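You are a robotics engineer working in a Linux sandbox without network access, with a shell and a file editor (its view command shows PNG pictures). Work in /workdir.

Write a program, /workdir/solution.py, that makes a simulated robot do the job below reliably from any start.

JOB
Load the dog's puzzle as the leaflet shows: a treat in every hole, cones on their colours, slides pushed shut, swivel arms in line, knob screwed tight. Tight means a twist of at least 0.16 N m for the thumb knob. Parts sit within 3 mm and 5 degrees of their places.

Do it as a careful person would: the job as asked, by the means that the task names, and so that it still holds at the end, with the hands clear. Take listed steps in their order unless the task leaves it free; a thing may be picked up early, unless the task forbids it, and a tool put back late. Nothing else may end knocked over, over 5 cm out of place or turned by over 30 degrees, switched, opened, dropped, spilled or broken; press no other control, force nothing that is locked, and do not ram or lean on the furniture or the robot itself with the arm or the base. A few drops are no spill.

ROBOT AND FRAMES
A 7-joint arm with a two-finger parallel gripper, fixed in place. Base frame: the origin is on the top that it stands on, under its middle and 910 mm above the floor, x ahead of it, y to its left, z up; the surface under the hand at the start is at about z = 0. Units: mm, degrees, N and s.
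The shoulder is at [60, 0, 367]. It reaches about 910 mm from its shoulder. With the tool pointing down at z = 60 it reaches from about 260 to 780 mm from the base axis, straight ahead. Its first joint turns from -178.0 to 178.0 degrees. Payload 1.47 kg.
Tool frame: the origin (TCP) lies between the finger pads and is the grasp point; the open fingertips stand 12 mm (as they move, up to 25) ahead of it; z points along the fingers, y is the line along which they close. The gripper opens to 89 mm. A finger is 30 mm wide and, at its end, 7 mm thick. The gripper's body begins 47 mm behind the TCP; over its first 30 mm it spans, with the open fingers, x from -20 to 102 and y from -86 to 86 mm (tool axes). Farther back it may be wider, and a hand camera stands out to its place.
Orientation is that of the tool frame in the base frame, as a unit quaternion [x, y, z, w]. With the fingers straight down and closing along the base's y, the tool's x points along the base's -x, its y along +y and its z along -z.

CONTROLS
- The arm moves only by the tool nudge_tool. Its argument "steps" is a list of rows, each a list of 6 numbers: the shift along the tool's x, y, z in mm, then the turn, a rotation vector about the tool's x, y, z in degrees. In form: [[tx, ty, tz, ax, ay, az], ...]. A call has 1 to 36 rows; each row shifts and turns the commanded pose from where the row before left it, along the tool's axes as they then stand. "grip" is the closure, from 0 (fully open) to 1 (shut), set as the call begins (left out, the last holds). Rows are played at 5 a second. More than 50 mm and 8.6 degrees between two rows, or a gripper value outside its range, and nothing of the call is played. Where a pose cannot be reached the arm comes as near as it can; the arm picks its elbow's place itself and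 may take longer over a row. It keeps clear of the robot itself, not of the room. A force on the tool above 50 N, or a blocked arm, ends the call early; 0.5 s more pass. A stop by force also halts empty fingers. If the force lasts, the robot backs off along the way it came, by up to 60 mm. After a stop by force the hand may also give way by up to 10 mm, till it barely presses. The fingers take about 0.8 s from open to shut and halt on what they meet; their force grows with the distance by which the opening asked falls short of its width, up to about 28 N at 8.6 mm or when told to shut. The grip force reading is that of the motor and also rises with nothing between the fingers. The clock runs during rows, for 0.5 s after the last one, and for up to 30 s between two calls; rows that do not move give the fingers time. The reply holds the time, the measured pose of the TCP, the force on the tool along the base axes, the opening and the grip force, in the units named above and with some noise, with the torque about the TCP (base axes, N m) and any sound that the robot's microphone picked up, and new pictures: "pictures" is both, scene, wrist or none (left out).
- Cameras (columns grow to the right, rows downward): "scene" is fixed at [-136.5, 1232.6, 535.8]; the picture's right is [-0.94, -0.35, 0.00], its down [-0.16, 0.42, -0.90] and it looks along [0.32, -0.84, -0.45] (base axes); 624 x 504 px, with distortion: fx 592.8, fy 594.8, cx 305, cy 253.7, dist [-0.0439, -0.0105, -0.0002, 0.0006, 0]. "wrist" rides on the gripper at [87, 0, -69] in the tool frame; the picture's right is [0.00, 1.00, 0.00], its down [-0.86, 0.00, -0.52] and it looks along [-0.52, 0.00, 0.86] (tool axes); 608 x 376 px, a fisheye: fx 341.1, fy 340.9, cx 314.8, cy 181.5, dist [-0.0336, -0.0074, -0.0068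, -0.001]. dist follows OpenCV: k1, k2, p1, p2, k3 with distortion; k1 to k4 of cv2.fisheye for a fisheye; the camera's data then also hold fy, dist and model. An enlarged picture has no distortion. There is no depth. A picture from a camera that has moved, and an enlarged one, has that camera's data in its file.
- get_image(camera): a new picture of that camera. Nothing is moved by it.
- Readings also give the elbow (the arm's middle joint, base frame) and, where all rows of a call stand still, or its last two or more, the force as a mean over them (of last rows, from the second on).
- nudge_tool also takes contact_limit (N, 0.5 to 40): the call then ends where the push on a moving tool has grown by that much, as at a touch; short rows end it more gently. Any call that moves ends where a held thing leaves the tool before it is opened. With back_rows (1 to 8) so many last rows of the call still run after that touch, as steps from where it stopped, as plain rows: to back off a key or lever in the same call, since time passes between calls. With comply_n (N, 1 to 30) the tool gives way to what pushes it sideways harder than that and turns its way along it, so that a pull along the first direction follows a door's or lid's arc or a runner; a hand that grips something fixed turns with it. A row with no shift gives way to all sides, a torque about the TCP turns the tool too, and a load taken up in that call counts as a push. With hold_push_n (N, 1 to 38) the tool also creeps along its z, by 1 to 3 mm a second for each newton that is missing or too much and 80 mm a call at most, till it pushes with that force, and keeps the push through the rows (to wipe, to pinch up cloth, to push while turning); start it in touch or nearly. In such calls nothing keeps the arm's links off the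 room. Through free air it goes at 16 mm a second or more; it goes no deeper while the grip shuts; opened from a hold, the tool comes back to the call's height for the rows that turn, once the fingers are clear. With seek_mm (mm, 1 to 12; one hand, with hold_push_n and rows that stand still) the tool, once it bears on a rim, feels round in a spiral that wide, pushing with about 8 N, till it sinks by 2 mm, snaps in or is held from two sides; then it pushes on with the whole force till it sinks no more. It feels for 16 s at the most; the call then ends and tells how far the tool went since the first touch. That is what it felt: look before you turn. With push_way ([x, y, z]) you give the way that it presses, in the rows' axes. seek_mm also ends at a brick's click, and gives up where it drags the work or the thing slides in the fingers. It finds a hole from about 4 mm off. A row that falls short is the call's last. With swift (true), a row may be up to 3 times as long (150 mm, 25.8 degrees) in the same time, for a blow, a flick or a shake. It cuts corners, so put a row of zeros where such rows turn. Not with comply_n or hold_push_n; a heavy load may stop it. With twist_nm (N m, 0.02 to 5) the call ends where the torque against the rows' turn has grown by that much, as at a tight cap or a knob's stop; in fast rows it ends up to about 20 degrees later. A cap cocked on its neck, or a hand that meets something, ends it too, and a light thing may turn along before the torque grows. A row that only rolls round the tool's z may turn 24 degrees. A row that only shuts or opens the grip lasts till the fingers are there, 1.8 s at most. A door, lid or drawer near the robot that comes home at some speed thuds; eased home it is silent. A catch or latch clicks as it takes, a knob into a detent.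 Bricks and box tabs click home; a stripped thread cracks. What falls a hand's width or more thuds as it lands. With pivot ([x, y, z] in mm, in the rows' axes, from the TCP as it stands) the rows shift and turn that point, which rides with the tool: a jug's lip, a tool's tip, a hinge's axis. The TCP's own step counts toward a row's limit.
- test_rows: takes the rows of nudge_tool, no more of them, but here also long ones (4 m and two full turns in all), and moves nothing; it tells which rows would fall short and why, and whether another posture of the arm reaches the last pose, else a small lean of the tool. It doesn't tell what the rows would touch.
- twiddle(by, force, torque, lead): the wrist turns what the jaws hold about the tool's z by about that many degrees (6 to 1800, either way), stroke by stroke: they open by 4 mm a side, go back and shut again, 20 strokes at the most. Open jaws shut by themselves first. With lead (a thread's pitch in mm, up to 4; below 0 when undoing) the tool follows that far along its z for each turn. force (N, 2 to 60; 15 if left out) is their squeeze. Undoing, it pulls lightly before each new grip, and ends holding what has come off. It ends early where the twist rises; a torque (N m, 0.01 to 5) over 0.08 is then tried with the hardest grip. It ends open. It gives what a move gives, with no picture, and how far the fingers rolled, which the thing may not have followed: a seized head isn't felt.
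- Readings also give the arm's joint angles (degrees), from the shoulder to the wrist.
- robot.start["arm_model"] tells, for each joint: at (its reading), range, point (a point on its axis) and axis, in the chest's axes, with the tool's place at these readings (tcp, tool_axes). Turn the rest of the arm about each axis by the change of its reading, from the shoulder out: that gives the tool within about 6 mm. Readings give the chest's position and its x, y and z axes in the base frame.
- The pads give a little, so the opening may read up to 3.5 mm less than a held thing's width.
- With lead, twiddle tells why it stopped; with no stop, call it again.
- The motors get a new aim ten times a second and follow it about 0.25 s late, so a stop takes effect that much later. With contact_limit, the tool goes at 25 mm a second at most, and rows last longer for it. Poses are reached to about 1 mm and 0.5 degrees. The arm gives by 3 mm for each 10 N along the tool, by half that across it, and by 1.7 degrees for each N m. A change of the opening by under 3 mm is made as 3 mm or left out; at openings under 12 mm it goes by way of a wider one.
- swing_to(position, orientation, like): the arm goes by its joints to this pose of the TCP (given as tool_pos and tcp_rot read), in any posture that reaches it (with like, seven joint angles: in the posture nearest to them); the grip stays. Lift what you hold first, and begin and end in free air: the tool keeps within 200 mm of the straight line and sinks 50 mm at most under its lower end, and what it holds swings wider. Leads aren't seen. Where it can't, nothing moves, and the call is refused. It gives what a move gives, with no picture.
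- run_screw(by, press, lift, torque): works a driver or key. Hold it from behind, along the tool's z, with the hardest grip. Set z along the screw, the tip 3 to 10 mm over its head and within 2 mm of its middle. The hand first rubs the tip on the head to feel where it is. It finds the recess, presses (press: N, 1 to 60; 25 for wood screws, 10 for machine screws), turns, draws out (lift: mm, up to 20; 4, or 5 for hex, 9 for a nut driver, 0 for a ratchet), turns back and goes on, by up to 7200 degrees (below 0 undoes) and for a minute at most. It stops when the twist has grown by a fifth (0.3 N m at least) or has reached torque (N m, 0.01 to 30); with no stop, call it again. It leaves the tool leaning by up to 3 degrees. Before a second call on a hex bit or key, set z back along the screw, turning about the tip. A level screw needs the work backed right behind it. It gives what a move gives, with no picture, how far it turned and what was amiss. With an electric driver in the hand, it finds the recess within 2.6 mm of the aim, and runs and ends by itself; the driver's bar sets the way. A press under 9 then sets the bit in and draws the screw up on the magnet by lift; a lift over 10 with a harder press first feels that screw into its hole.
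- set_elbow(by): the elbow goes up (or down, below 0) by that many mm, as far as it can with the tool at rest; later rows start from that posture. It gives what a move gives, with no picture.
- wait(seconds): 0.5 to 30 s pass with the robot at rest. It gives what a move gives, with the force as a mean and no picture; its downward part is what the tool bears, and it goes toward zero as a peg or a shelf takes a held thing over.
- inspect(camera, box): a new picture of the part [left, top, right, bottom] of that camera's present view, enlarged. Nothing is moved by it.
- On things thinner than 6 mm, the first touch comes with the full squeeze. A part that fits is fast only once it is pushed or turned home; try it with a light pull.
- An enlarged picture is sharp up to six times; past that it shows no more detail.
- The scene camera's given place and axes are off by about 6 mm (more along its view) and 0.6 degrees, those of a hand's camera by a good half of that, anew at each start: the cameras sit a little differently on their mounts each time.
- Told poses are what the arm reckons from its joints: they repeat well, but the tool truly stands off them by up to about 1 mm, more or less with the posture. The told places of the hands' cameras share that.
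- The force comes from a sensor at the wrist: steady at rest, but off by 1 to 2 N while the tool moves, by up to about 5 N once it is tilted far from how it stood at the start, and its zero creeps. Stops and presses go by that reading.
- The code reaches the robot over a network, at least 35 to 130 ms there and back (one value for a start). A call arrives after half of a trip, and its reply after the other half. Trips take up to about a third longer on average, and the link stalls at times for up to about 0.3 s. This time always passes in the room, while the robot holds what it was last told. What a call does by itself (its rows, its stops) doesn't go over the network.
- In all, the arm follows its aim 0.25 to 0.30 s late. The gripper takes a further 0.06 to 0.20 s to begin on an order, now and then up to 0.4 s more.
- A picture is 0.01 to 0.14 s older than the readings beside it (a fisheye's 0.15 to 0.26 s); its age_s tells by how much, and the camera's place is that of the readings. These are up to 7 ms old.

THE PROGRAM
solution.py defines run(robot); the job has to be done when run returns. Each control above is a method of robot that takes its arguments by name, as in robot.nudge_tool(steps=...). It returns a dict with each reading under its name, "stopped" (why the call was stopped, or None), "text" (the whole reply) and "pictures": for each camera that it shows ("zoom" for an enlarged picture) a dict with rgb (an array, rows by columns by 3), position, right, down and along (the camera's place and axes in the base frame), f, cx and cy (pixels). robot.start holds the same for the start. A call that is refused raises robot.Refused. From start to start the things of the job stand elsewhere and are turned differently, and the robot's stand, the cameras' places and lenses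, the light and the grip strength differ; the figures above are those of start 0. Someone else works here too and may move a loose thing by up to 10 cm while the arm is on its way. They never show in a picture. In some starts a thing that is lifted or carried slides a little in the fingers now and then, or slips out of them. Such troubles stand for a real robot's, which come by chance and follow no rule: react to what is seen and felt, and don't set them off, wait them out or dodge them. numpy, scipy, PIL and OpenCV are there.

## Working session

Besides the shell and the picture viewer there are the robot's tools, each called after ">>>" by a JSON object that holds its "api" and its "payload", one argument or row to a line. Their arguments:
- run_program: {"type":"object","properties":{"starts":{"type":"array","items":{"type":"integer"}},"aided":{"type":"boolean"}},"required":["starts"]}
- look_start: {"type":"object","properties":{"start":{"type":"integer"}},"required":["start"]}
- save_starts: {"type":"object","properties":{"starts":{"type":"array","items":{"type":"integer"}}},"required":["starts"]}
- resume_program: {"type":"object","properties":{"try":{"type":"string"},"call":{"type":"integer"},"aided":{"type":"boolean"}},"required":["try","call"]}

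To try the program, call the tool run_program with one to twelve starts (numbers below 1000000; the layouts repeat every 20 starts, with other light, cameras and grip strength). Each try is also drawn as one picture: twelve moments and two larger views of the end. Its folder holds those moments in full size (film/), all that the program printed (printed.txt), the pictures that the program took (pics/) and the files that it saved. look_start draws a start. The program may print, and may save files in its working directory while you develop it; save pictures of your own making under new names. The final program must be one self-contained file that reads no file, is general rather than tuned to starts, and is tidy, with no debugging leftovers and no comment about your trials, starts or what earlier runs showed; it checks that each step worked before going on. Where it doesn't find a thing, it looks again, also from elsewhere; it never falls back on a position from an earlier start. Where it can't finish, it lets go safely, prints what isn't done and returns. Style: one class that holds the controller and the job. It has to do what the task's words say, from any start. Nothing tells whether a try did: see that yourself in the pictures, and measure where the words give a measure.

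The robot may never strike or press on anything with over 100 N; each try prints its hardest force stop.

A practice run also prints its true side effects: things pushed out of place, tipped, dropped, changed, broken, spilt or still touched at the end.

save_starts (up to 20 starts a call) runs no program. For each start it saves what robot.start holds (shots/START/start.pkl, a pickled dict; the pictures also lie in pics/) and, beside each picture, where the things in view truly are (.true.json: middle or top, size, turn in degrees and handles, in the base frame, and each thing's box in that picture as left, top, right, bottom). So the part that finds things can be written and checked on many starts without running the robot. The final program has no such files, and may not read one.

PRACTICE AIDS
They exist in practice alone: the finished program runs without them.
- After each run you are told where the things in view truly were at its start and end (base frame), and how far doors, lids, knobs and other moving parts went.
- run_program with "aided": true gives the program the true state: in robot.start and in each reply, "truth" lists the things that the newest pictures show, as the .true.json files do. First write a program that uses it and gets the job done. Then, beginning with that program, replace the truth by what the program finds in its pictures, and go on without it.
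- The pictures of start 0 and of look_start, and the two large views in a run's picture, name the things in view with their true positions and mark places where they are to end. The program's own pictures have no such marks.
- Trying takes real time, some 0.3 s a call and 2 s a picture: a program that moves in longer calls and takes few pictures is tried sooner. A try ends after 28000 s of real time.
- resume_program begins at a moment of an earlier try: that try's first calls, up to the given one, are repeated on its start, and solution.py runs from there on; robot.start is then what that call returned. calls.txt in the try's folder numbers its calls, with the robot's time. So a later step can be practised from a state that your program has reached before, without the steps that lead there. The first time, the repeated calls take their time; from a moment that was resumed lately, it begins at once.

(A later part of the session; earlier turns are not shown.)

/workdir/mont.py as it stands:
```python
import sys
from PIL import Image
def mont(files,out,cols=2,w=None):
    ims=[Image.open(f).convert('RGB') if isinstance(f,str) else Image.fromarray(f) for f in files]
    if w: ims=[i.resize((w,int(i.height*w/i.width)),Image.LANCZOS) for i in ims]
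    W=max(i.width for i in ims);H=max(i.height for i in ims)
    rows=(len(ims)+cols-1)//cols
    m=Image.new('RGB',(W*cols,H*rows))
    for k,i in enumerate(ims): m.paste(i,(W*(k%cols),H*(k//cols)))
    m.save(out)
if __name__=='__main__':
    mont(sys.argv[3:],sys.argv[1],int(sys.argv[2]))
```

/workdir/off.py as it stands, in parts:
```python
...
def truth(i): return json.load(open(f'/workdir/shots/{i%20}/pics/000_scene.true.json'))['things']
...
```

```bash
cd /workdir; cat src/d_scene.py src/e_plan.py
```

```text
    # ---------------------------------------------------------------- finding things

    def sweep(self, stations):
        """Wide pictures from high above, at stations of (bearing, radius, tool pitch)."""
        views = []
        for bearing, radius, pitch in stations:
            pose = (shift(*self.shoulder[:2], 420) @ turn(Z, bearing) @ shift(x=radius)
                    @ turn(Y, -pitch) @ FLIP)
            if self.travel(pose):
                views.append(self.photo())
        return views

    def survey(self, offset=0):
        """Pictures of all the counter within reach: a near round, and a far one where it goes on."""
        bearings = np.arange(-130, 120, 40) + offset
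        if abs(self.state['joint angles'][0] - 110) < abs(self.state['joint angles'][0] + 130):
            bearings = bearings[::-1]
        views = self.sweep((bearing, 440, 12) for bearing in bearings)
        (surface,), _ = self.from_above(views, self.surface, 0, 4)
        surface = surface.repeat(4, 0).repeat(4, 1)
        arc = turn(Z, np.arange(-20, 21))[:, :3, 0] * 590
        far = [bearing for bearing in bearings[::-1] + 20 if self.read(
            surface, carry(shift(*self.shoulder) @ turn(Z, bearing), arc)).mean() > 0.15]
        return views + self.sweep((bearing, 540, 40) for bearing in far)

    def surface(self, view):
        masks = self.colours(view)
        return [masks['counter'] | masks['mat']], view.usable

    def calibrate(self, views):
        """Finds the base, then the camera's true mount from several looks at it."""
        self.base = self.spot_base(views)
        if self.base is None:
            return False
        deck = np.array([(x, y, DECK) for x in range(-60, 61, 6) for y in range(-25, 96, 6)])
        colour = self.sample(views, carry(self.base, deck))
        self.balance = np.clip(BASE_TINT * colour[1] / colour, 0.7, 1.4).astype(np.float32)
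        self.chart(views)
        radial = self.base[:3, 3] - self.shoulder
        spot = (shift(*self.shoulder[:2]) @ turn(Z, heading(radial))
                @ shift(x=max(norm(radial[:2]) + 30, 290)))
        middle = self.base[:3, 3] + DECK * Z
        poses = [spot @ shift(z=200) @ turn(Z, yaw) @ FLIP for yaw in (-135, -45, 45, 135)]
        poses += [self.facing(middle, heading(radial) + yaw, pitch, 330)
                  for yaw, pitch in ((70, 25), (0, -15), (-70, 25))]
        looks = [self.photo() for pose in poses if self.travel(pose)]
        rough = self.spot_base(looks)
        if len(looks) < 4 or rough is None:
            return False
        self.base, score = self.fit(BASE, rough, looks, (12, 12, 8, 8, 5, 5, 3, 2, 1.5, 1, 1),
                                    slack=(30, 30, 0.5, 0.05, 0.05, 10), calibrate=True)
        views += looks
        return score > 0.55

    def facing(self, point, yaw, pitch, distance):
        """Tool poses from which the camera sees a point just above its picture's middle."""
        sight = (self.lens.mount @ turn(X, 7))[:3, 2]
        target = self.lens.mount[:3, 3] + distance * sight
        return shift(*point) @ turn(Z, yaw) @ turn(Y, -pitch) @ FLIP @ shift(*-target)

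    def chart(self, views):
        """Maps the counter and its mats anew from survey pictures."""
        for view in views:
            view.masks = None
        (surface,), _ = self.from_above(views, self.surface, 0, 4)
        (mats,), _ = self.from_above(
            views, lambda view: ([self.colours(view)['mat']], view.usable), MAT_HEIGHT)
        self.ground[:] = 0
        for outline in self.patches(mats > 0.5, 2, 10000):
            cv2.fillConvexPoly(self.ground, outline, MAT_HEIGHT)
        self.tabletop = np.zeros(MAP_SIZE, np.uint8)
        for outline in self.patches(surface > 0.6, 4, 50000, merge=True):
            cv2.fillConvexPoly(self.tabletop, outline, 1)
        self.in_view, self.in_the_open = np.zeros((2,) + mats.shape, bool)
        self.carve(views)

    def patches(self, mask, pitch, least, merge=False):
        """Rectangles, in map cells, round a mask's patches of at least that area."""
        mask = cv2.morphologyEx(mask.astype(np.uint8), cv2.MORPH_OPEN, self.disc(4))
        outlines = [outline * pitch for outline
                    in cv2.findContours(mask, cv2.RETR_EXTERNAL, cv2.CHAIN_APPROX_SIMPLE)[0]
                    if cv2.contourArea(outline) * pitch ** 2 > least]
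        if merge and outlines:
            outlines = [np.vstack(outlines)]
        return [cv2.boxPoints(cv2.minAreaRect(outline)).round().astype(np.int32)
                for outline in outlines]

    def carve(self, views):
        """Bulky things stand where the counter has been hidden by something pale in every view."""
        for view in views:
            self.colours(view)
            (clear,), weight = self.from_above([view], lambda v: ([~v.bulky], v.usable), 5)
            self.in_view |= weight > 0.03
            self.in_the_open |= (weight > 0.03) & (clear > 0.5)
        hidden = self.in_view & ~self.in_the_open & (self.tabletop[::2, ::2] > 0)
        for pose, body in self.bodies():
            hidden &= ~self.footprint(body, pose, hidden.shape, MAP_CORNER, 2, 16)
        hidden = cv2.morphologyEx(hidden.astype(np.uint8), cv2.MORPH_CLOSE, self.disc(3))
        core = ndimage.distance_transform_edt(hidden) > 18
        bulky = (hidden > 0) & (ndimage.distance_transform_edt(~core) < 32) & core.any()
        room = ndimage.distance_transform_edt(~bulky) - ndimage.distance_transform_edt(bulky)
        room = 2 * room if bulky.any() else room + 500
        self.elbow_room = room.astype(np.float32).repeat(2, 0).repeat(2, 1)
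        self.redraw()

    def take_stock(self, views):
        """Brings the list of loose parts up to date wherever these wide pictures show the counter."""
        fixed = [(self.base, body) for body in BASE.solids[1:] + WELLS]
        fixed += self.seated_bodies()
        names = sorted({model.colour for model in PARTS.values()})

        def layers(view):
            masks, free = self.colours(view), ~self.silhouette(view, fixed, 3)
            return [masks[name] * free for name in names], view.usable

        maps, weight = self.from_above(views, layers, 18)
        maps = dict(zip(names, maps * ((self.elbow_room > -25) & (self.tabletop > 0))[::2, ::2]))
        maps['white'] = cv2.morphologyEx(maps['white'], cv2.MORPH_CLOSE, self.disc(9))
        area = weight.shape, MAP_CORNER, 2
        stock = []
        for kind, model in PARTS.items():
            if model.count == sum(seat.kind == kind for seat in self.seated):
                continue
            known = [part for part in self.loose if part.kind == kind]
            for rough, match in list(self.matches(maps[model.colour], model, 2, 0.3)):
                part = min(known, key=lambda old: self.apart(old, rough), default=None)
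                if part is not None and self.apart(part, rough) < 8 + model.width / 4:
                    known = [old for old in known if old is not part]
                else:
                    part = self.recognise(kind, rough, match, views)
                if part is not None:
                    stock.append(part)
                    for layer in maps.values():
                        layer[self.footprint(model, part.pose, *area, 5)] = 0
            stock += [part for part in known
                      if weight[self.footprint(model, part.pose, *area, 8)].min() < 0.1]
        self.loose = stock
        self.carve(views)

    @staticmethod
    def middle(part):
        return carry(part.pose, PARTS[part.kind].middle[None])[0]

    def apart(self, part, pose):
        return norm((self.middle(part) - pose[:3, 3])[:2])

    def resting(self, model, point, yaw, lean):
        """The pose of a part that lies with its middle over a point."""
        pose = shift(*point[:2]) @ turn(Z, yaw) @ turn(Y, lean) @ shift(*-model.middle)
        floor = self.read(self.ground, point)
        if (abs(carry(np.linalg.inv(self.base), point[None])[0, :2]) < (150, 105)).all():
            floor = DECK
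        return shift(z=floor - carry(pose, model.corners)[:, 2].min()) @ pose

    def recognise(self, kind, rough, match, views):
        """A new loose part, if the edges in the pictures bear out a patch of its colour."""
        model, point = PARTS[kind], rough[:3, 3]
        views = sorted(views, key=lambda view: norm(self.eye(view)[:3, 3] - point))[:5]
        pose, score = self.fit(model, self.resting(model, point, heading(rough[:, 0]), 0), views,
                               (7, 5, 3, 2, 1.5), slack=(9, 9, 3, 4, 4, 15))
        if match + score < 0.9 or score < 0.2:
            return None
        return Record(kind=kind, pose=pose, merit=match + score, misses=0)

    def neighbours(self, part):
        """The bodies that may hide some of a loose part."""
        return [(pose, body) for pose, body in self.bodies(part)
                if norm(pose[:3, 3] - part.pose[:3, 3]) < 230]

    @staticmethod
    def settled(model, pose):
        """A measured pose made level if it nearly is; a round part gets a level y axis."""
        if tilt(pose) < (6 if model.round else 2):
            attitude = turn(Z, heading(pose[:, 0]))
        elif model.round:
            attitude = turn(Z, heading(pose[:, 2])) @ turn(Y, tilt(pose))
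        else:
            return pose
        return shift(*carry(pose, model.middle[None])[0]) @ attitude @ shift(*-model.middle)

    def measure(self, part, views):
        """Fits a part in close pictures, trying the ways in which it can lie; returns the score."""
        model, point = PARTS[part.kind], self.middle(part)
        cover, yaw = self.neighbours(part), heading(part.pose[:, 0])
        rounds = [[part.pose] + [self.resting(model, point, yaw + quarter, 0)
                                 for quarter in ((0, 90) if part.kind == 'slide' else (0,))],
                  [self.resting(model, point + 4 * side, yaw, 0) for side in (X, Y, -X, -Y)],
                  [self.resting(model, point, yaw, lean) for lean in model.rests[1:]
                   for yaw in range(0, 360, 30)]]
        best = 0.0
        for starts in rounds:
            for start in starts:
                pose, score = self.fit(model, start, views, (6, 4, 3, 2, 1.2, 0.8, 0.6),
                                       slack=(9, 9, 9, 20, 20, 20), cover=cover)
                if score > best:
                    best, part.pose = score, self.settled(model, pose)
            if best > GOOD_FIT:
                break
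        return best

    def viewpoints(self, part, earlier):
        """Tool poses with a clear sight of a part, from a new side if there are earlier views."""
        point = self.middle(part)
        self.redraw(part)
        yaws, pitches = np.meshgrid(np.arange(0, 360, 20), (-10, 5, 20, 35, 50))
        poses = np.vstack([self.facing(point, yaws.ravel(), pitches.ravel(), distance)
                           for distance in (240, 310)])
        joints, reached = self.inverse(poses)
        eyes = (poses @ self.lens.mount)[:, :3, 3]
        sight = point + np.linspace(0.1, 1, 25)[:, None] * (eyes - point)[:, None]
        cost = (abs(joints - self.state['joint angles']).max(1) / 30 + norm(eyes - point) / 40
                + self.crowding(sight[:, 3:], 10) + 10 * (self.depth(6, sight) > 0))
        for view in earlier:
            cosine = unit(eyes - point) @ unit(self.eye(view)[:3, 3] - point)
            cost += np.maximum(40 - np.degrees(np.arccos(np.clip(cosine, -1, 1))), 0)
        self.redraw()
        cost += self.hazard(joints) + 1e4 * ~reached
        return poses[[index for index in np.argsort(cost)[:5] if reached[index]]]

    def study(self, part):
        """Looks at a loose part from two sides, following it if it has been moved.

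        Returns the part as it lies now, with its close pictures, or None.
        """
        views = []
        for _ in range(4):
            if not any(self.travel(pose) for pose in self.viewpoints(part, views)):
                break
            self.take_stock([self.photo()])
            if not any(other is part for other in self.loose):
                near = [other for other in self.loose
                        if other.kind == part.kind and self.apart(other, part.pose) < 130]
                if not near:
                    return None
                part, views = min(near, key=lambda other: self.apart(other, part.pose)), []
            views.append(self.close_up(carry(part.pose, PARTS[part.kind].corners), 14))
            if len(views) > 1 and self.measure(part, views[-2:]) > FAIR_FIT:
                part.merit = 2.0
                return part
        part.merit = min(part.merit, 1.5) - 0.6
        return None

    # ---------------------------------------------------------------- planning grasps

    def grasps(self, model):
        """Tool poses in a part's frame, by orientation and placement, and how poorly they hold."""
        spin, pitch = np.reshape(np.meshgrid(model.spins, np.arange(-130, 131, 10)), (2, -1, 1))
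        aside, height = np.reshape(np.meshgrid(model.aside, np.arange(2, model.side[1] + 7, 2)), (2, -1))
        tip = self.fingertip(model.width)
        holds = turn(Z, spin) @ shift(aside, 0, height) @ turn(Y, pitch) @ FLIP @ shift(z=-tip)
        length = 0
        for x in np.arange(-48, 49, 4) if model.width == 46 else [0]:
            side = shift(x, 0, np.arange(*model.side, 0.5) + 0.25)[:, :3, 3]
            local = carry(np.linalg.inv(holds), side)
            on_pad = np.clip((14 - abs(local[..., 0])) / 7, 0, 1) * (local[..., 2] < tip - 1.5)
            length = np.maximum(length, 0.5 * on_pad.sum(-1))
        corner = height - 15 * abs(np.sin(np.radians(pitch)))
        return holds, (30 / (length + 0.01) + abs(aside) / 4
                       + BLOCKED * ((length < 3.5) | (corner < model.lowest)))

    def hand_strain(self, poses, model, fall):
        """Costs for rows of tool poses round a part, and how far each has to be raised."""
        ends, rest = self.hand_points(model.width + PLAY)
        ends[:, 2] += self.fingertip(model.width) - self.fingertip(model.width + PLAY)
        ends = carry(poses, ends)
        sunk = self.depth(2, ends) + 1.5
        lift = np.clip(sunk, 0, fall)
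        clear = sunk <= fall
        ends, rest = (points + lift[clear, None, None] * Z
                      for points in (ends[clear], carry(poses[clear], rest)))
        cost = np.full(len(poses), BLOCKED)
        cost[clear] = (lift[clear] + np.clip(self.depth(6, ends) + 3.5, 0, 8)
                       + BLOCKED * (self.depth(6, rest) > -2)
                       + 2 * np.clip(self.depth(12, rest) + 8, 0, 15)
                       + 0.2 * np.clip(self.depth(22, rest) + 20, 0, 30)
                       + self.crowding(np.concatenate([ends[:, ::7], rest], 1), 30))
        return cost, lift

    def arm_strain(self, poses):
        """Costs for rows of tool poses that the arm has to come down to."""
        joints, reached = self.inverse(poses)
        reached &= self.inverse(shift(z=45) @ poses, joints)[1]
        margin = np.minimum(joints - self.arm.limits[0], self.arm.limits[1] - joints).min(1)
        cost = self.cramped(joints) + np.maximum(13 - margin, 0) ** 2 / 4 + abs(joints[:, 6]) / 200
        for pose in self.balked:
            way = gap(pose, poses)
            cost += 50 * ((norm(way[:, :2]) < 30) & (norm(way[:, 3:]) < 18))
        return cost + BLOCKED * ~reached

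    def strain(self, places, holds, wanted, model, steepest, fall=0):
        """Costs and lifts, by orientation, placement and place, of holding a part at some places.

        Only the wanted holds are weighed, and only with the tool tilted by steepest at most.
        """
        poses = places @ holds[:, :, None]
        lean = tilt(poses @ FLIP)
        live = wanted[..., None] & (lean <= steepest)
        cost, lift = np.full(live.shape, BLOCKED), np.zeros(live.shape)
        cells = np.argwhere(live)
        for first in range(0, len(cells), 1000):
            chunk = tuple(cells[first:first + 1000].T)
            cost[chunk], lift[chunk] = self.hand_strain(poses[chunk], model, fall)
        cost += (lean / 10) ** 2
        way, place = np.nonzero(cost.min(1) < BLOCKED)
        if len(way):
            best = way, cost.argmin(1)[way, place], place
            cost[way, :, place] += self.arm_strain(shift(z=lift[best]) @ poses[best])[:, None]
        return cost, lift

    @staticmethod
    def spins(model):
        """The turns about its axis that leave a part as it was."""
        return turn(Z, np.arange(0, 360, 15 if model.round else 180))

    def target(self, seat):
        """All the ways in which a part may take its seat."""
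        routes = self.base @ seat.routes[:, None] @ self.spins(PARTS[seat.kind])[:, None]
        return Record(routes=np.vstack(routes), cost=0, fall=seat.fall, coaxial=seat.kind == 'knob')

    def spare_target(self, model, pose):
        """Poses on free, level spots in which a part can be left for a better grasp."""
        points = self.grid(20).reshape(-1, 3)
        points = points[abs(norm((points - self.shoulder)[:, :2]) - 440) < 110]
        points[:, 2] = self.read(self.ground, points)
        cost = norm(points - pose[:3, 3]) / 100 + self.crowding(points[:, None], 170)
        for radius, penalty in ((0, BLOCKED), (22, BLOCKED), (45, 200), (70, 20), (100, 4)):
            ring = points[:, None] + turn(Z, np.arange(0, 360, 15))[:, :3, 0] * radius
            uneven = self.read(self.heights[12], ring) != points[:, 2:]
            uneven |= self.read(self.ground, ring) != points[:, 2:]
            cost += penalty * (uneven | (self.read(self.tabletop, ring) == 0)).any(1)
        leans = {0: 0, model.rights: 8}
        leans.update({lean: 20 + lean / 5 for lean in model.rests if 80 < lean < tilt(pose) + 10})
        places, costs = [], []
        for _ in range(2):
            spot, spot_cost = points[cost.argmin()], cost.min()
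            cost += 500 * (norm(points - spot) < 150)
            for lean, lean_cost in leans.items():
                poses = np.array([self.resting(model, spot, yaw, lean) for yaw in range(0, 360, 30)])
                later = np.zeros(len(poses))
                if lean > 80:           # it must lie so that it can be stood up next
                    hold = (shift(z=model.side[1]) @ turn(Y, 50 - lean) @ turn(Z, 180) @ FLIP
                            @ shift(z=-self.fingertip(model.width)))
                    later = self.arm_strain(poses @ hold) + self.crowding(
                        carry(poses @ hold, self.hand_points(model.width)[1]), 40)
                places += [poses, poses @ turn(Z, 180)]
                costs += [later + spot_cost + lean_cost] * 2
        return Record(routes=np.vstack(places)[:, None], cost=np.concatenate(costs),
                      fall=2 * model.round, coaxial=False)

    def put_strain(self, target, holds, wanted, model, steepest):
        """Costs and lifts, by orientation, placement and route, of bringing a part to a target."""
        if target.coaxial:
            wanted = wanted & (norm(np.linalg.inv(holds)[..., :2, 3]) < 1.5)
            steepest = 2.5
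        costs, lifts = zip(*(self.strain(places, holds, wanted, model, steepest, target.fall)
                             for places in target.routes.swapaxes(0, 1)))
        return np.max(costs, 0) + target.cost, lifts[0]

    def plan(self, part, seat):
        """The grasp that takes a part best to its seat, or else to a spare spot; None if none does."""
        model = PARTS[part.kind]
        holds, slackness = self.grasps(model)
        spins = self.spins(model)
        self.redraw(part)
        best = Record(cost=400, hold=None)
        for steepest, direct, enough in ((22, True, 40), (66, True, 90), (66, False, 0)):
            if direct:
                picks, _ = self.strain(part.pose @ spins, holds, slackness < BLOCKED, model, steepest)
            target = self.target(seat) if direct else self.spare_target(model, part.pose)
            cost = slackness + picks.min(2)
            puts, _ = self.put_strain(target, holds, cost < best.cost, model, steepest)
            cost += puts.min(2) + (0 if direct else 50)
            index = np.unravel_index(cost.argmin(), cost.shape)
            if cost[index] < best.cost:
                best = Record(cost=cost[index], hold=holds[index], direct=direct,
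                              spin=spins[picks[index].argmin()])
            if best.cost < enough:
                break
        self.redraw()
        return None if best.hold is None else best

    def best_put(self, target):
        """The best route and lift for the part as it is held, or None if there is none."""
        hold = np.linalg.inv(self.held.offset)
        cost, lift = self.put_strain(target, hold[None, None], np.ones((1, 1), bool),
                                     PARTS[self.held.kind], 70)
        swivel = norm(gap(self.aim, target.routes[:, 0] @ hold)[:, 3:])
        cost = cost[0, 0] + swivel / 60 + 12 * (swivel > 6)
        index = cost.argmin()
        return None if cost[index] > 400 else shift(z=lift[0, 0, index]) @ target.routes[index]
```

```bash
cd /workdir; cat src/f_job.py dbg.py x_full.py
```

```text
    # ---------------------------------------------------------------- checking

    def holding(self):
        """Whether the fingers have stopped at the width of the part that they should hold."""
        if self.held is None:
            return False
        model = PARTS[self.held.kind]
        return 0.7 - model.squeeze < self.state['gripper_width'] - model.width < 2.5

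    def see_held(self):
        """Measures where the part sits in the fingers."""
        if not self.holding():
            return False
        model = PARTS[self.held.kind]
        view = self.close_up(carry(self.tool() @ self.held.offset, model.corners), 10)
        tool, view.hand = view.tool, view.hand[:-len(model.solids)]
        pads = shift(z=self.fingertip(model.width) - 6)
        best, offset = 0.0, self.held.offset
        for angle, slip in ((0, 0), (0, 6), (12, 0), (-12, 0), (28, 3), (-28, 3), (0, -6), (0, 12)):
            start = shift(z=slip) @ pads @ turn(Y, angle) @ np.linalg.inv(pads) @ offset
            pose, score = self.fit(model, tool @ start, [view], (4, 3, 2, 1.2, 0.8, 0.5),
                                   slack=(4, 1, 4, 1, 8, 1), axes=tool[:3, :3])
            if score > max(best, FAIR_FIT):
                best, self.held.offset = score, np.linalg.inv(tool) @ pose
            if best > GOOD_FIT:
                break
        return best > 0

    def seated_bodies(self, without=None):
        return [(self.base @ seat.pose, body) for seat in self.seated if seat is not without
                for body in PARTS[seat.kind].solids]

    def see_base(self):
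        """Measures the base's pose from where the hand is; False if it isn't where it was."""
        self.lens.tool = self.tool()
        points = carry(self.base, BASE.edges[:, :3])
        eye = self.eye(self.lens)
        ahead = unit(points - eye[:3, 3]) @ eye[:3, 2]
        view = self.close_up(points[ahead >= min(0.78, np.quantile(ahead, 0.7))], 5)
        level = shift(*self.base[:3, 3]) @ turn(Z, heading(self.base[:, 0]))
        pose, score = self.fit(BASE, level, [view], (4, 3, 2, 1.2, 0.8),
                               slack=(5, 5, 2, 0.05, 0.05, 3), cover=self.seated_bodies())
        if score > FAIR_FIT:
            self.base = pose
        return score > FAIR_FIT

    def find_base(self):
        """Finds the base anew from high above."""
        bearing = heading(self.base[:3, 3] - self.shoulder)
        views = self.sweep((bearing + side, 400, 8) for side in (-20, 0, 20))
        rough = self.spot_base(views) if views else None
        if rough is not None:
            cover = [(rough @ np.linalg.inv(self.base) @ pose, body)
                     for pose, body in self.seated_bodies()]
            pose, score = self.fit(BASE, rough, views, (10, 8, 5, 3, 2, 1.5),
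                                   slack=(30, 30, 0.5, 0.05, 0.05, 10), cover=cover)
            if score > 0.8 * FAIR_FIT:
                self.base = pose
                self.redraw()

    def see_seat(self, seat):
        """How far a part is off its seat (shift and turn), or None if it isn't seen there."""
        model, pose = PARTS[seat.kind], self.base @ seat.pose
        shown = min(seat.rim - seat.pose[2, 3], model.side[1]) - 1.5
        upper = Record(**{**vars(model), 'edges': model.edges[model.edges[:, 2] > shown]})
        cover = [(self.base, body) for body in BASE.solids[1:]]
        if seat.kind != 'treat':            # the models have no cups to look into
            cover += self.seated_bodies(seat)
        view = self.close_up(carry(pose, model.corners), 10)
        found, score = self.fit(upper, pose, [view], (4, 3, 2, 1.2, 0.8, 0.6),
                                slack=(4, 4, 2, 2, 2, 6), cover=cover)
        return gap(pose, found) if score > FAIR_FIT else None

    def sits(self, seat):
        """Whether a part is seen in its seat, from here or else from two other sides."""
        probe, views = Record(kind=seat.kind, pose=self.base @ seat.pose), []
        for look in range(3):
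            if look and not (any(self.travel(pose) for pose in self.viewpoints(probe, views))
                             and self.see_base()):
                continue
            views.append(Record(tool=self.tool(), mount=self.lens.mount))
            off = self.see_seat(seat)
            play = 5.5 if seat.kind == 'treat' else 2.5
            if off is not None and norm(off[:2]) < play and abs(off[2]) < 2.5 and norm(off[3:5]) < 5:
                return True
        return False

    # ---------------------------------------------------------------- handling parts

    def approach(self, goal):
        """Takes the hand to a pose near its work, and notes the pose if it can't be had."""
        way = gap(self.aim, goal)
        near = norm(way[:2]) < 12 and norm(way[3:]) < 12
        arrived = self.feel(goal, force=8) if near else self.travel(goal)
        if not arrived and (self.held is None or self.holding()):
            self.balked.append(goal)
        return arrived

    def lower(self, goal, press=0.0):
        """Feels down to a tool pose, and by press mm beyond; whether it got there."""
        if self.aim[2, 3] - goal[2, 3] < 20 or self.feel(shift(z=12) @ goal, 4, 5):
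            self.feel(shift(z=-press) @ goal, 2, 4)
        return self.tool()[2, 3] - goal[2, 3] < 2.5

    def seat_down(self, seat, entry):
        """Lowers the held part into its seat; once it has entered, it may rub on the way."""
        goal, press = self.carrying(entry), {'treat': 0, 'knob': 4}.get(seat.kind, 1)
        for _ in range(4):
            goal[:2, 3] = self.aim[:2, 3]
            if self.lower(goal, press):
                return self.holding()
            if (self.tool() @ self.held.offset)[2, 3] > seat.rim - 4 or not self.holding():
                break
        return False

    def pick(self, part, plan):
        """Grasps a part as planned and lifts it."""
        model, hold = PARTS[part.kind], plan.spin @ plan.hold
        tips = carry(part.pose @ hold, self.hand_points(model.width)[0])
        hover = shift(z=carry(part.pose, model.corners)[:, 2].max() - tips[:, 2].min() + 22)
        self.open_to(model.width + PLAY)
        if not self.approach(hover @ part.pose @ hold):
            return False
        view = self.close_up(carry(part.pose, model.corners), 12)
        pose, score = self.fit(model, part.pose, [view], (4, 3, 2, 1.2, 0.8, 0.6),
                               slack=(4, 4, 0.5, 0.1, 0.1, 0.1 if model.round else 3),
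                               cover=self.neighbours(part))
        if score < FAIR_FIT:
            return False
        if not (self.approach(hover @ pose @ hold) and self.lower(pose @ hold)):
            self.balked.append(pose @ hold)
            self.line(hover @ pose @ hold, 15)
            return False
        self.open_to(model.width - model.squeeze)
        self.held = Record(kind=part.kind, offset=np.linalg.inv(plan.hold))
        if not self.holding():
            self.let_go()
            return False
        self.loose = [other for other in self.loose if other is not part]
        self.redraw()
        self.rise(45)
        return True

    def let_go(self):
        self.open_to(PARTS[self.held.kind].width + PLAY - 1)
        self.held = None
        self.rise(45)

    def carrying(self, pose, height=None):
        """The tool pose that puts the held part in a pose, or over it with its foot at a height."""
        if height is not None:
            foot = carry(pose, PARTS[self.held.kind].corners)[:, 2].min()
            pose = shift(z=max(height - foot, 3)) @ pose
        return pose @ np.linalg.inv(self.held.offset)

    def line_up(self, seat):
        """Brings the held part over its seat, measuring both; returns its route, or None."""
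        route = self.best_put(self.target(seat))
        if route is None:
            return None
        low = self.carrying(route[0], seat.rim + 18)
        stops = [low]
        if norm(gap(self.aim, low)[:3]) > 40:
            joints = self.inverse(low[None])[0][0]
            stops[:0] = [pose for pose, _ in self.above(low, joints, low[2, 3] + POST_TOP - seat.rim)]
        for stop in stops:
            if not self.approach(stop):
                return None
            if not self.see_base():
                self.find_base()
                return None
        self.redraw()
        if not self.see_held():
            return None
        route = self.best_put(self.target(seat))
        if route is None or norm(gap(self.aim, self.carrying(route[0]))[3:]) > 6:
            return None
        return route

    def place(self, seat):
        """Brings the held part home and lets go of it; False if it was lost or is still held."""
        offsets = [(0, 0), (0, 0), (0, 0.8), (0, -0.8), (0.9, 0), (-0.9, 0), (0, 1.6), (0, -1.6)]
        for _ in range(len(offsets) + 3):
            if not (offsets and self.holding()):
                break
            route = self.line_up(seat)
            if route is None:
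                continue
            entry = shift(*self.base[:3, :2] @ offsets.pop(0)) @ route[0]
            over = self.carrying(entry, seat.rim + 3)
            if self.approach(over):
                self.trim(over)
                if self.seat_down(seat, entry):
                    if seat.kind == 'slide':
                        self.push_shut(route)
                    elif seat.kind == 'knob':
                        return self.tighten()
                    self.let_go()
                    return True
            self.line(self.carrying(entry, seat.rim + 18), 8)
        return False

    def push_shut(self, route):
        """Pushes a slide along its channel by its knob, the fingers loose round it."""
        way = (route[-1] - route[0])[:3, 3] * [1, 1, 0]
        self.open_to(PARTS['slide'].width + 5)
        slack = 2.5 / abs(unit(way) @ self.aim[:3, 1])
        end = shift(*way + (slack + 1.5) * unit(way) + Z) @ self.aim
        if self.feel(shift(*-8 * unit(way)) @ end, 5, 8):
            self.feel(end, 1, 4)
        self.feel(shift(*-slack * unit(way)) @ self.aim, 2)

    def tighten(self):
        """Screws the knob down till it takes the twist; whether it did, at the thread's end."""
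        turned = 0
        for angle in (360, 720, 720, 720, 720, 720):
            self.state = self.robot.twiddle(by=angle, force=20, torque=KNOB_TWIST, lead=KNOB_LEAD)
            self.aim = self.tool()
            turned += abs(self.state['fingers rolled'])
            if 'torque asked' in (self.state['stopped'] or ''):
                break
        tight = 'torque asked' in (self.state['stopped'] or '')
        self.held = None
        self.rise(45)
        return tight

    def set_aside(self):
        """Sets the held part down on a free spot; it is then a loose part again."""
        model = PARTS[self.held.kind]
        for _ in range(4):
            self.see_held()
            if not self.holding():
                break
            route = self.best_put(self.spare_target(model, self.aim @ self.held.offset))
            if route is None:
                break
            goal = self.carrying(route[0])
            if self.approach(shift(z=40) @ goal) and self.see_held():
                if norm(gap(goal, self.carrying(route[0]))[3:]) < 6:
                    if self.lower(self.carrying(route[0]), 1.5):
                        self.loose.append(Record(kind=self.held.kind, pose=route[0], merit=2.0, misses=0))
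                        self.let_go()
                        self.redraw()
                        return True
                    self.balked.append(goal)
                    self.rise(40)
        return False

    # ---------------------------------------------------------------- the job

    def look_round(self, offset):
        """Surveys the counter anew and lists the loose parts."""
        self.open_to(FULL_OPENING)
        views = self.survey(offset)
        if self.base is None and not self.calibrate(views):
            self.base = None
            return False
        self.loose = []
        self.chart(views)
        self.take_stock(views)
        return True

    def fetch(self, kind):
        """A loose part of that kind, measured closely, or None."""
        for offset in (None, 20, 10):
            if offset is not None:
                self.look_round(offset)
            for _ in range(3):
                parts = [part for part in self.likeliest(kind) if part.merit > 0.6]
                if not parts:
                    break
                part = self.study(max(parts, key=lambda part: part.merit - part.misses))
                if part is not None:
                    return part
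        return None

    def fill(self, seat):
        """Fills one seat, beginning anew after each mishap."""
        for _ in range(9):
            if self.held is None:
                part = self.fetch(seat.kind)
                if part is None:
                    return False
                plan = self.plan(part, seat)
                if plan is None or not self.pick(part, plan):
                    part.misses += 0.5
                    continue
            if plan.direct and self.place(seat):
                if self.sits(seat):
                    return True
            elif self.holding() and self.set_aside():
                continue
            if not self.holding():
                self.held = None
                self.look_round(0)
        return False

    def withdraw(self):
        """Sets down what the hand holds and takes the hand clear."""
        if self.holding():
            self.set_aside()
        self.sweep([(heading(self.aim[:3, 3] - self.shoulder), 440, 12)])

    def load(self):
        seats = list(leaflet())
        try:
            self.line(shift(z=420 - self.aim[2, 3]) @ self.aim)
            if any(self.look_round(offset) for offset in (0, 20)):
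                for seat in seats:
                    if not self.fill(seat):
                        break
                    self.seated.append(seat)
                    self.redraw()
        except self.robot.Refused as refusal:
            print('The robot refused a move:', refusal)
        self.withdraw()
        done = [seat.name for seat in self.seated]
        undone = [seat.name for seat in seats if seat.name not in done]
        print('Not done: ' + ', '.join(undone) if undone else 'The puzzle is loaded.')


def run(robot):
    PuzzleLoader(robot).load()


# ---- development only
import pickle, time, functools, traceback
np.set_printoptions(precision=1, suppress=True, linewidth=250)
LOG = open('log.txt', 'w'); DEPTH = [0]; VIEWS = []
def brief(v):
    if isinstance(v, np.ndarray):
        if v.shape == (4, 4): return f'<{v[:3,3]} y{heading(v[:,0]):.1f} t{min(tilt(v),180-tilt(v)) if tilt(v)>135 else tilt(v):.1f}>'
        return str(v) if v.size < 13 else f'arr{v.shape}'
    if isinstance(v, Record):
        if hasattr(v, 'rgb'): return f'v{v.n}'
        if hasattr(v, 'name'): return v.name
        if hasattr(v, 'corners'): return getattr(v, 'colour', 'body')
        return '{' + ' '.join(f'{k}={brief(x)}' for k, x in vars(v).items() if k in ('kind', 'pose', 'offset', 'cost', 'direct', 'merit', 'hold')) + '}'
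    if isinstance(v, (list, tuple)): return '[' + ','.join(brief(x) for x in v[:8]) + ']'
    if isinstance(v, (float, np.floating)): return f'{v:.2f}'
    return str(v)[:60]
def log(*a): print('  ' * DEPTH[0], *a, file=LOG, flush=True, sep='')
def traced(name, head=False):
    f = getattr(PuzzleLoader, name, None)
    if f is None: return
    @functools.wraps(f)
    def g(self, *a, **k):
        t = time.process_time()
        args = ' '.join([brief(x) for x in a] + [f'{n}={brief(x)}' for n, x in k.items() if n not in ('cover', 'axes', 'slack')])
        if head: log(f'>{name} {args} @{self.state["t"]} #{CALLS[0]}'); DEPTH[0] += 1
        try: r = f(self, *a, **k)
        finally: DEPTH[0] -= head
        log(f'<{name} ' if head else f'{name} {args} ', '-> ', brief(r), f' ({time.process_time()-t:.1f})')
        return r
    setattr(PuzzleLoader, name, g)
CALLS = [0]
class Spy:
    def __init__(s, r): s.r = r; s.start = r.start; s.Refused = r.Refused
    def __getattr__(s, n):
        def g(**k):
            try: r = getattr(s.r, n)(**k)
            except s.r.Refused as e: log(f'!! {n} refused {np.array(k.get("position",0))} {np.array(k.get("like",0))} {str(e)[:200]}'); raise
            CALLS[0] += 1
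            extra = [l for l in r['text'].split('\n') if any(w in l for w in ('sound', 'heard', 'microphone', 'thud', 'click'))]
            if r.get('stopped') or extra or 'grip' in k or n == 'twiddle':
                log(f'. #{CALLS[0]} {n} g={k.get("grip",-1):.2f} {r.get("tool_pos")} F{r.get("ft_force")} w{r.get("gripper_width")} {r.get("grasp_force")}N {(r.get("stopped") or "")[:110]} {extra or ""} {r.get("fingers rolled","")}')
            return r
        return g
_record = PuzzleLoader.record
def record(self, picture):
    v = _record(self, picture); v.n = len(VIEWS)
    VIEWS.append(None)
    pickle.dump(dict(pic=picture, state={k: self.state[k] for k in ('tool_pos', 'tcp_rot', 'gripper_width', 'joint angles')}, held=self.held and dict(kind=self.held.kind, offset=self.held.offset), hand_eye=self.hand_eye, base=self.base, balance=self.balance, call=CALLS[0],
                     loose=[dict(kind=p.kind, pose=p.pose) for p in self.loose], seated=[getattr(s, 'name', '') for s in self.seated]), open(f'v{v.n:03d}.pkl', 'wb'))
    return v
PuzzleLoader.record = record
for n in 'look_round calibrate study fill pick place set_aside find_base tighten final_check sits line_up'.split(): traced(n, True)
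for n in 'measure plan see_base see_held see_seat lower push_shut best_put'.split(): traced(n)
_fit = PuzzleLoader.fit
def fit(self, model, pose, views, *a, **k):
    r = _fit(self, model, pose, views, *a, **k)
    import sys
    who = sys._getframe(1).f_code.co_name
    if who not in ('recognise', 'measure'): log(f'fit {who} {brief(views)} {r[1]:.2f} d{gap(pose, r[0])}')
    return r
PuzzleLoader.fit = fit
_travel = PuzzleLoader.travel
def travel(self, goal):
    r = _travel(self, goal)
    if not r: log('travel failed ', brief(goal))
    return r
PuzzleLoader.travel = travel
_plan = PuzzleLoader.plan
def plan(self, part, seat):
    pickle.dump(dict(room=self.elbow_room[::2,::2].astype(np.float16), ground=self.ground.astype(np.uint8), top=self.tabletop, loose=[vars(p) for p in self.loose], i=[p is part for p in self.loose].index(True), base=self.base, seat=seat.name, balked=self.balked), gzip.open(f'p{CALLS[0]:04d}.pkl', 'wb'))
    return _plan(self, part, seat)
PuzzleLoader.plan = plan
import gzip


def run(robot):
    c = PuzzleLoader(Spy(robot))
    try: c.load()
    except Exception: log(traceback.format_exc()); print('CRASH', traceback.format_exc()[-300:])
    print(c.state['t'], 's', CALLS[0], 'calls', round(time.process_time()), 'cpu')
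```

```bash
cd /workdir; ls runs; cat off.py show.py sum.py ed.py; sed -n 620,720p runs/012_start1/log.txt | cut -c1-220
```

```text
002_start0
003_start0
004_start0
005_start0
005_start1
005_start2
005_start3
005_start4
005_start5
005_start6
005_start7
005_start8
005_start9
006_start10
006_start11
006_start12
006_start13
006_start14
006_start15
006_start16
006_start17
006_start18
006_start19
007_start6
008_start6
009_start6
010_start6
011_start6
012_start1
012_start15
012_start6
import numpy as np,pickle,glob,json,cv2,time
from mont import mont
np.set_printoptions(precision=2,suppress=True,linewidth=200)
def survey(i): return pickle.load(open(glob.glob(f'/workdir/runs/00[56]_start{i}/shots.pkl')[0],'rb'))
def truth(i): return json.load(open(f'/workdir/shots/{i%20}/pics/000_scene.true.json'))['things']
def load(c,S):
    from scipy.spatial.transform import Rotation
    V=[]
    for s in S:
        c.state={'tool_pos':s['tool'][0],'tcp_rot':Rotation.from_matrix(s['tool'][1]).as_quat(),'gripper_width':s['w']};V.append(c.record(s))
    return V
def draw(c,v,model,pose,cover=(),k=1,col=(0,255,0),im=None):
    if im is None: im=cv2.resize((255*(v.rgb/255.)**.6).astype(np.uint8),None,fx=k,fy=k,interpolation=cv2.INTER_CUBIC)
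    e=c.outline(model,pose,v,cover)
    for u in (c.project(v,e[:,:3]@pose[:3,:3].T+pose[:3,3])+.5)*k-.5: cv2.circle(im,(int(u[0]*8),int(u[1]*8)),8,col,-1,cv2.LINE_AA,3)
    return im
def setup(g,d,i=None):
    """a PuzzleLoader with a mock robot, for run folder d"""
    i=int(d.split('start')[1].strip('/')) if i is None else i
    class Rb:
        start=pickle.load(open(f'/workdir/shots/{i%20}/start.pkl','rb'))
    return g['PuzzleLoader'](Rb())
def view(g,c,d,n,keep=False):
    s=pickle.load(open(f'{d}/v{n:03d}.pkl','rb')); c.state=s['state']
    c.held=s['held'] and g['Record'](**s['held'])
    if not keep: c.hand_eye,c.base,c.balance=s['hand_eye'],s['base'],s['balance']
    v=c.record(s['pic']); v.n=n; v.s=s
    return v
def sheet(name,ims,cols,size=320):
    ims=[cv2.resize(im,(size,int(size*im.shape[0]/im.shape[1])),interpolation=cv2.INTER_AREA) for im in ims]
    h=max(im.shape[0] for im in ims); rows=-(-len(ims)//cols)
    out=np.zeros((rows*h,cols*size,3),np.uint8)
    for k,im in enumerate(ims): out[k//cols*h:k//cols*h+im.shape[0],k%cols*size:(k%cols+1)*size]=im
    cv2.imwrite(f'/workdir/pics/{name}.png',out[...,::-1])
"""show.py RUN n[:h|:b|:l|:s<seat idx>] ... : views with overlays (h held refit, b base, l loose parts)"""
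from off import *
import sys
exec(open('final.py').read());G=globals()
d=glob.glob(f'runs/{sys.argv[1]}*')[0];c=setup(G,d);ims=[]
for a in sys.argv[2:]:
    n,_,what=a.partition(':');v=view(G,c,d,int(n));im=(255*(v.rgb/255.)**.7).astype(np.uint8)
    if im.shape[0]<im.shape[1]: im=np.vstack([im,np.zeros((im.shape[1]-im.shape[0],)+im.shape[1:],np.uint8)])
    if 'h' in what:
        m=PARTS[c.held.kind];v.hand=v.hand[:8];p0=v.tool@c.held.offset;draw(c,v,m,p0,im=im,col=(255,0,0))
        p,s=c.fit(m,p0,[v],(4,3,2,1.2,.8,.5),slack=(4,1,4,1,8,1),axes=v.tool[:3,:3]);draw(c,v,m,p,im=im);print(n,round(s,2),gap(c.held.offset,np.linalg.inv(v.tool)@p))
    if 'b' in what: draw(c,v,BASE,c.base,im=im)
    if 'l' in what:
        for p in v.s['loose']:
            if (p['pose'][:3,3]-c.eye(v)[:3,3])@c.eye(v)[:3,2]>0: draw(c,v,PARTS[p['kind']],p['pose'],im=im)
    if what[:1]=='s': s=list(leaflet())[int(what[1:])];draw(c,v,PARTS[s.kind],c.base@s.pose,im=im)
    cv2.putText(im,n,(5,25),0,.8,(255,255,0),2);ims.append(im)
cols=min(len(ims),3 if len(ims)<7 else 4);sheet('a',ims,cols,min(608,1500//cols))
"""sum.py RUN : one line of anomalies for each fill"""
import sys,glob,re
for d in sorted(glob.glob(f'/workdir/runs/{sys.argv[1]}*')):
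    try: L=open(d+'/log.txt').read().split('\n')
    except OSError: print(d,'no log');continue
    print('==',d.split('/')[-1],open(d+'/printed.txt').read().strip().replace('\n',' | ')[-150:])
    cur=['start',0];ev=[];cnt={}
    def flush():
        if ev: print(f'  L{cur[1]} {cur[0]}:',' '.join(ev)[:int(sys.argv[2]) if len(sys.argv)>2 else 260])
    for k,l in enumerate(L):
        s=l.strip()
        if s.startswith('>fill'): flush();cur=[re.sub('treat under the|treat in the|swivel ','t',s[6:].split('@')[0].strip())+' '+s.split()[-1],k+1];ev=[]
        elif s.startswith('<study -> None'): ev.append('study-')
        elif s.startswith('<pick -> False'): ev.append('pick-')
        elif s.startswith('<line_up -> None'): ev.append('lineup-')
        elif s.startswith('<place -> False'): ev.append('PLACE-')
        elif s.startswith('<sits -> False'): ev.append('SITS-')
        elif s.startswith('<calibrate -> False'): ev.append('CALIB-')
        elif s.startswith('>look_round') and cur[1]: ev.append('LOOK')
        elif s.startswith('>find_base'): ev.append('FINDBASE')
        elif s.startswith('<set_aside'): ev.append('aside'+'+-'['False' in s])
        elif s.startswith('travel failed'): ev.append('trav-')
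        elif s.startswith('!!'): ev.append('refused')
        elif s.startswith('lower') and 'False' in s: ev.append('low-')
        elif s.startswith('best_put') and 'None' in s: ev.append('noput')
        elif s.startswith('plan'):
            m=re.search(r'cost=([\d.]+)',s.split('->')[-1])
            if not m: ev.append('NOPLAN')
            elif float(m[1])>60: ev.append(f'cost{float(m[1]):.0f}')
        elif s.startswith('fit') and 'calibrate' not in s:
            m=re.match(r'fit (\w+) \[(v\d+).*?\] ([\d.]+)',s)
            if float(m[3])<.7: ev.append(f'{m[1].replace("see_","")}:{m[2]}={m[3][1:]}')
        elif s.startswith('measure'):
            m=re.search(r',(v\d+)\] -> ([\d.]+)',s)
            if float(m[2])<.75: ev.append(f'meas:{m[1]}={m[2][1:]}')
        elif s.startswith('. #'):
            if re.search('thud|crack',s): ev.append('THUD'+s.split()[1])
            elif re.search('left the|slip',s): ev.append('SLIP'+s.split()[1])
            elif 'N stopped' in s and 'changed by as much' not in s or re.search(r'N [a-z]',s) and 'changed by as much' not in s and 'twiddle' not in s: ev.append('STOP'+s.split()[1])
        elif s.startswith('Traceback'): ev.append('CRASH')
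    flush()
def sub(f,*pairs):
    f='/workdir/'+(f if '.' in f else __import__('glob').glob(f'/workdir/src/{f}_*')[0][9:]);s=open(f).read()
    for a,b in zip(pairs[::2],pairs[1::2]):
        assert s.count(a)==1,(f,a,s.count(a)); s=s.replace(a,b)
    open(f,'w').write(s)
    fit see_seat [v219] 0.99 d[ 0.2 -0.1 -0.5 -0.   0.3  0.2]
    see_seat lid -> [ 0.2 -0.1 -0.5 -0.   0.3  0.2] (0.0)
  <sits -> True (0.0)
<fill -> True (1.7)
>fill knob @1025.9 #824
  >study {kind=knob pose=<[ 416.  -201.1    8.8] y0.1 t0.9> merit=1.20} @1025.9 #824
    measure {kind=knob pose=<[ 416.  -201.1    8.8] y0.1 t0.9> merit=1.20} [v221,v223] -> 0.77 (0.2)
  <study -> {kind=knob pose=<[ 419.7 -197.8   11.7] y-78.8 t8.2> merit=2.00} (1.0)
  plan {kind=knob pose=<[ 419.7 -197.8   11.7] y-78.8 t8.2> merit=2.00} knob -> {cost=3.12 hold=<[ 0.   0.  30.9] y0.0 t0.0> direct=True} (0.5)
  >pick {kind=knob pose=<[ 419.7 -197.8   11.7] y-78.8 t8.2> merit=2.00} {cost=3.12 hold=<[ 0.   0.  30.9] y0.0 t0.0> direct=True} @1032.5 #832
    . #833 nudge_tool g=0.58 [381.1, -187.1, 165.9] F[1.1, 0.3, 0.0] w37.6 0.0N   
    fit pick [v224] 0.59 d[ 0.3  1.6 -0.  -0.  -0.  -0. ]
    . #838 nudge_tool g=-1.00 [421.9, -202.1, 58.1] F[0.7, 0.4, 1.1] w37.6 0.3N stopped in row 8: the force on the tool changed by as much as was asked; the commanded pose now lies on the ro  
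    lower <[ 420.9 -200.6   42.2] y-48.5 t8.2> -> False (0.0)
  <pick -> False (0.1)
  >study {kind=knob pose=<[ 419.7 -197.8   11.7] y-78.8 t8.2> merit=2.00} @1044.5 #839
    measure {kind=knob pose=<[ 419.7 -197.8   11.7] y-78.8 t8.2> merit=2.00} [v226,v228] -> 0.81 (0.1)
  <study -> {kind=knob pose=<[ 422.9 -201.4    7. ] y177.2 t10.8> merit=2.00} (0.9)
  plan {kind=knob pose=<[ 422.9 -201.4    7. ] y177.2 t10.8> merit=2.00} knob -> {cost=5.08 hold=<[ 0.   0.  34.9] y0.0 t0.0> direct=True} (0.3)
  >pick {kind=knob pose=<[ 422.9 -201.4    7. ] y177.2 t10.8> merit=2.00} {cost=5.08 hold=<[ 0.   0.  34.9] y0.0 t0.0> direct=True} @1051.2 #847
    . #848 nudge_tool g=0.58 [427.5, -162.7, 169.0] F[0.7, -0.3, 0.0] w37.6 0.1N   
    fit pick [v229] 0.78 d[ 0.5 -0.3  0.   0.   0.   0. ]
    lower <[ 416.9 -201.3   41.3] y-2.8 t10.8> -> True (0.0)
    . #855 nudge_tool g=0.76 [416.9, -201.5, 41.0] F[0.7, 0.5, 0.0] w26.2 18.7N   
  <pick -> True (0.1)
  >place knob @1063.6 #856
    >line_up knob @1063.6 #856
      best_put {cost=0} -> arr(1, 4, 4) (0.0)
      fit see_base [v230] 0.93 d[ 0.3 -0.6  0.3 -0.   0.1 -0.1]
      see_base  -> True (0.1)
      fit see_held [v231] 0.71 d[ 0.3 -0.5  0.6 -0.1  6.  -0. ]
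      fit see_held [v231] 0.64 d[-0.4 -0.4 -0.8  0.3 -3.8  0. ]
      fit see_held [v231] 0.61 d[-0.  -0.5  0.6 -0.1  2.5  0. ]
      fit see_held [v231] 0.68 d[ 1.9 -0.4 -0.8  0.3 -4.4  0. ]
      fit see_held [v231] 0.51 d[ 1.  -0.3 -0.4 -0.   0.3 -0. ]
      fit see_held [v231] 0.64 d[ 1.2 -0.7  1.9  0.2  0.3 -0.1]
      fit see_held [v231] 0.65 d[-1.7 -0.4 -1.4  0.1  1.2 -0. ]
      fit see_held [v231] 0.47 d[-1.  -0.2  0.9 -0.1  1.   0. ]
      see_held  -> True (0.1)
      best_put {cost=0} -> None (0.0)
    <line_up -> None (0.3)
    >line_up knob @1068.3 #861
      best_put {cost=0} -> None (0.0)
    <line_up -> None (0.0)
    >line_up knob @1068.3 #861
      best_put {cost=0} -> None (0.0)
    <line_up -> None (0.0)
    >line_up knob @1068.3 #861
      best_put {cost=0} -> None (0.0)
    <line_up -> None (0.0)
    >line_up knob @1068.3 #861
      best_put {cost=0} -> None (0.0)
    <line_up -> None (0.0)
    >line_up knob @1068.3 #861
      best_put {cost=0} -> None (0.0)
    <line_up -> None (0.0)
    >line_up knob @1068.3 #861
      best_put {cost=0} -> None (0.0)
    <line_up -> None (0.0)
    >line_up knob @1068.3 #861
      best_put {cost=0} -> None (0.0)
    <line_up -> None (0.0)
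    >line_up knob @1068.3 #861
      best_put {cost=0} -> None (0.0)
    <line_up -> None (0.0)
    >line_up knob @1068.3 #861
      best_put {cost=0} -> None (0.0)
    <line_up -> None (0.0)
    >line_up knob @1068.3 #861
      best_put {cost=0} -> None (0.0)
    <line_up -> None (0.0)
  <place -> False (0.3)
  >set_aside  @1068.3 #861
    fit see_held [v232] 0.65 d[-0.5  0.  -0.5  0.1  0.3 -0. ]
    fit see_held [v232] 0.59 d[ 0.3 -0.4  0.   0.1  0.  -0. ]
    fit see_held [v232] 0.64 d[ 0.3 -0.1  0.7 -0.  -1.9 -0. ]
    fit see_held [v232] 0.66 d[-1.9 -0.5 -1.4  0.1  0.7 -0.1]
    fit see_held [v232] 0.61 d[ 1.7 -0.4 -0.6  0.1 -2.  -0. ]
    fit see_held [v232] 0.67 d[ 1.1 -0.4  1.7  0.1  0.  -0.1]
    fit see_held [v232] 0.67 d[-1.1 -0.1 -0.  -0.   0.4 -0. ]
    fit see_held [v232] 0.43 d[ 1.7 -0.5  3.   0.   2.2 -0. ]
    see_held  -> True (0.1)
    best_put {cost=arr(96,)} -> arr(1, 4, 4) (0.1)
    fit see_held [v233] 0.55 d[-0.3 -0.4 -1.   0.1  3.  -0. ]
    fit see_held [v233] 0.51 d[-0.1 -0.1 -0.4 -0.  -0.5  0. ]
    fit see_held [v233] 0.60 d[ 1.7 -0.5  0.5  0.3 -5.8  0.1]
    fit see_held [v233] 0.62 d[-0.3 -0.5 -1.2  0.1 -0.4 -0. ]
    fit see_held [v233] 0.55 d[ 1.  -0.1 -0.4 -0.  -0.2 -0. ]
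    fit see_held [v233] 0.50 d[-0.9 -0.5 -0.9  0.2 -0.9 -0.1]
    fit see_held [v233] 0.57 d[-0.2 -0.2  0.   0.2 -2.  -0. ]
    fit see_held [v233] 0.58 d[-0.7 -0.5  1.3  0.1  4.2 -0. ]
    see_held  -> True (0.1)
    fit see_held [v234] 0.60 d[ 0.  -0.8  0.2  0.3 -0.4 -0.1]
    fit see_held [v234] 0.64 d[ 1.  -0.1  1.2  0.1  1.  -0. ]
    fit see_held [v234] 0.60 d[ 0.7  0.1  0.9 -0.   2.  -0. ]
    fit see_held [v234] 0.58 d[-0.3 -0.3 -1.   0.1  2.1 -0.1]
    fit see_held [v234] 0.59 d[ 1.3  0.2 -0.2  0.1 -2.9  0. ]
    fit see_held [v234] 0.59 d[ 1.6 -0.1  0.4  0.  -2.   0. ]
    fit see_held [v234] 0.48 d[ 0.   0.1 -1.  -0.1  1.7  0. ]
    fit see_held [v234] 0.51 d[ 1.6 -0.3  1.3  0.1  0.2 -0. ]
    see_held  -> True (0.1)
```

```bash
cd /workdir; sed -n 720,800p runs/012_start1/log.txt | grep -v "fit see_held" | cut -c1-220; python show.py 012_start1 221:l 223:l 224:l 229:l 231:h 232:h; python -c "
from off import *
for t in truth(1):
    if 'knob' in t['name']: print(t)"
```

```text
    see_held  -> True (0.1)
    best_put {cost=arr(96,)} -> arr(1, 4, 4) (0.1)
    see_held  -> True (0.1)
    . #872 nudge_tool g=-1.00 [86.2, 362.0, 33.0] F[1.0, 1.0, 0.0] w26.2 18.4N stopped in row 6: the force on the tool changed by as much as was asked; the commanded pose now lies on the ro  
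    lower <[ 85.6 362.   28.1] y0.2 t15.4> 1.50 -> False (0.0)
    see_held  -> True (0.1)
    best_put {cost=arr(96,)} -> arr(1, 4, 4) (0.1)
    see_held  -> True (0.1)
    see_held  -> True (0.1)
    best_put {cost=arr(96,)} -> arr(1, 4, 4) (0.1)
    see_held  -> True (0.1)
  <set_aside -> False (1.1)
  >place knob @1091.7 #882
    >line_up knob @1091.7 #882
      best_put {cost=0} -> None (0.0)
    <line_up -> None (0.0)
    >line_up knob @1091.7 #882
      best_put {cost=0} -> None (0.0)
    <line_up -> None (0.0)
    >line_up knob @1091.7 #882
      best_put {cost=0} -> None (0.0)
    <line_up -> None (0.0)
    >line_up knob @1091.7 #882
      best_put {cost=0} -> None (0.0)
    <line_up -> None (0.0)
    >line_up knob @1091.7 #882
      best_put {cost=0} -> None (0.0)
    <line_up -> None (0.0)
    >line_up knob @1091.7 #882
      best_put {cost=0} -> None (0.0)
    <line_up -> None (0.0)
    >line_up knob @1091.7 #882
      best_put {cost=0} -> None (0.0)
    <line_up -> None (0.0)
    >line_up knob @1091.7 #882
      best_put {cost=0} -> None (0.0)
    <line_up -> None (0.0)
    >line_up knob @1091.7 #882
      best_put {cost=0} -> None (0.0)
    <line_up -> None (0.0)
    >line_up knob @1091.7 #882
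      best_put {cost=0} -> None (0.0)
    <line_up -> None (0.0)
    >line_up knob @1091.7 #882Traceback (most recent call last):
  File "/workdir/show.py", line 7, in <module>
    n,_,what=a.partition(':');v=view(G,c,d,int(n));im=(255*(v.rgb/255.)**.7).astype(np.uint8)
                                ~~~~^^^^^^^^^^^^^^
  File "/workdir/off.py", line 24, in view
    s=pickle.load(open(f'{d}/v{n:03d}.pkl','rb')); c.state=s['state']
                  ~~~~^^^^^^^^^^^^^^^^^^^^^^^^^^
FileNotFoundError: [Errno 2] No such file or directory: 'runs/012_start15/v221.pkl'
```

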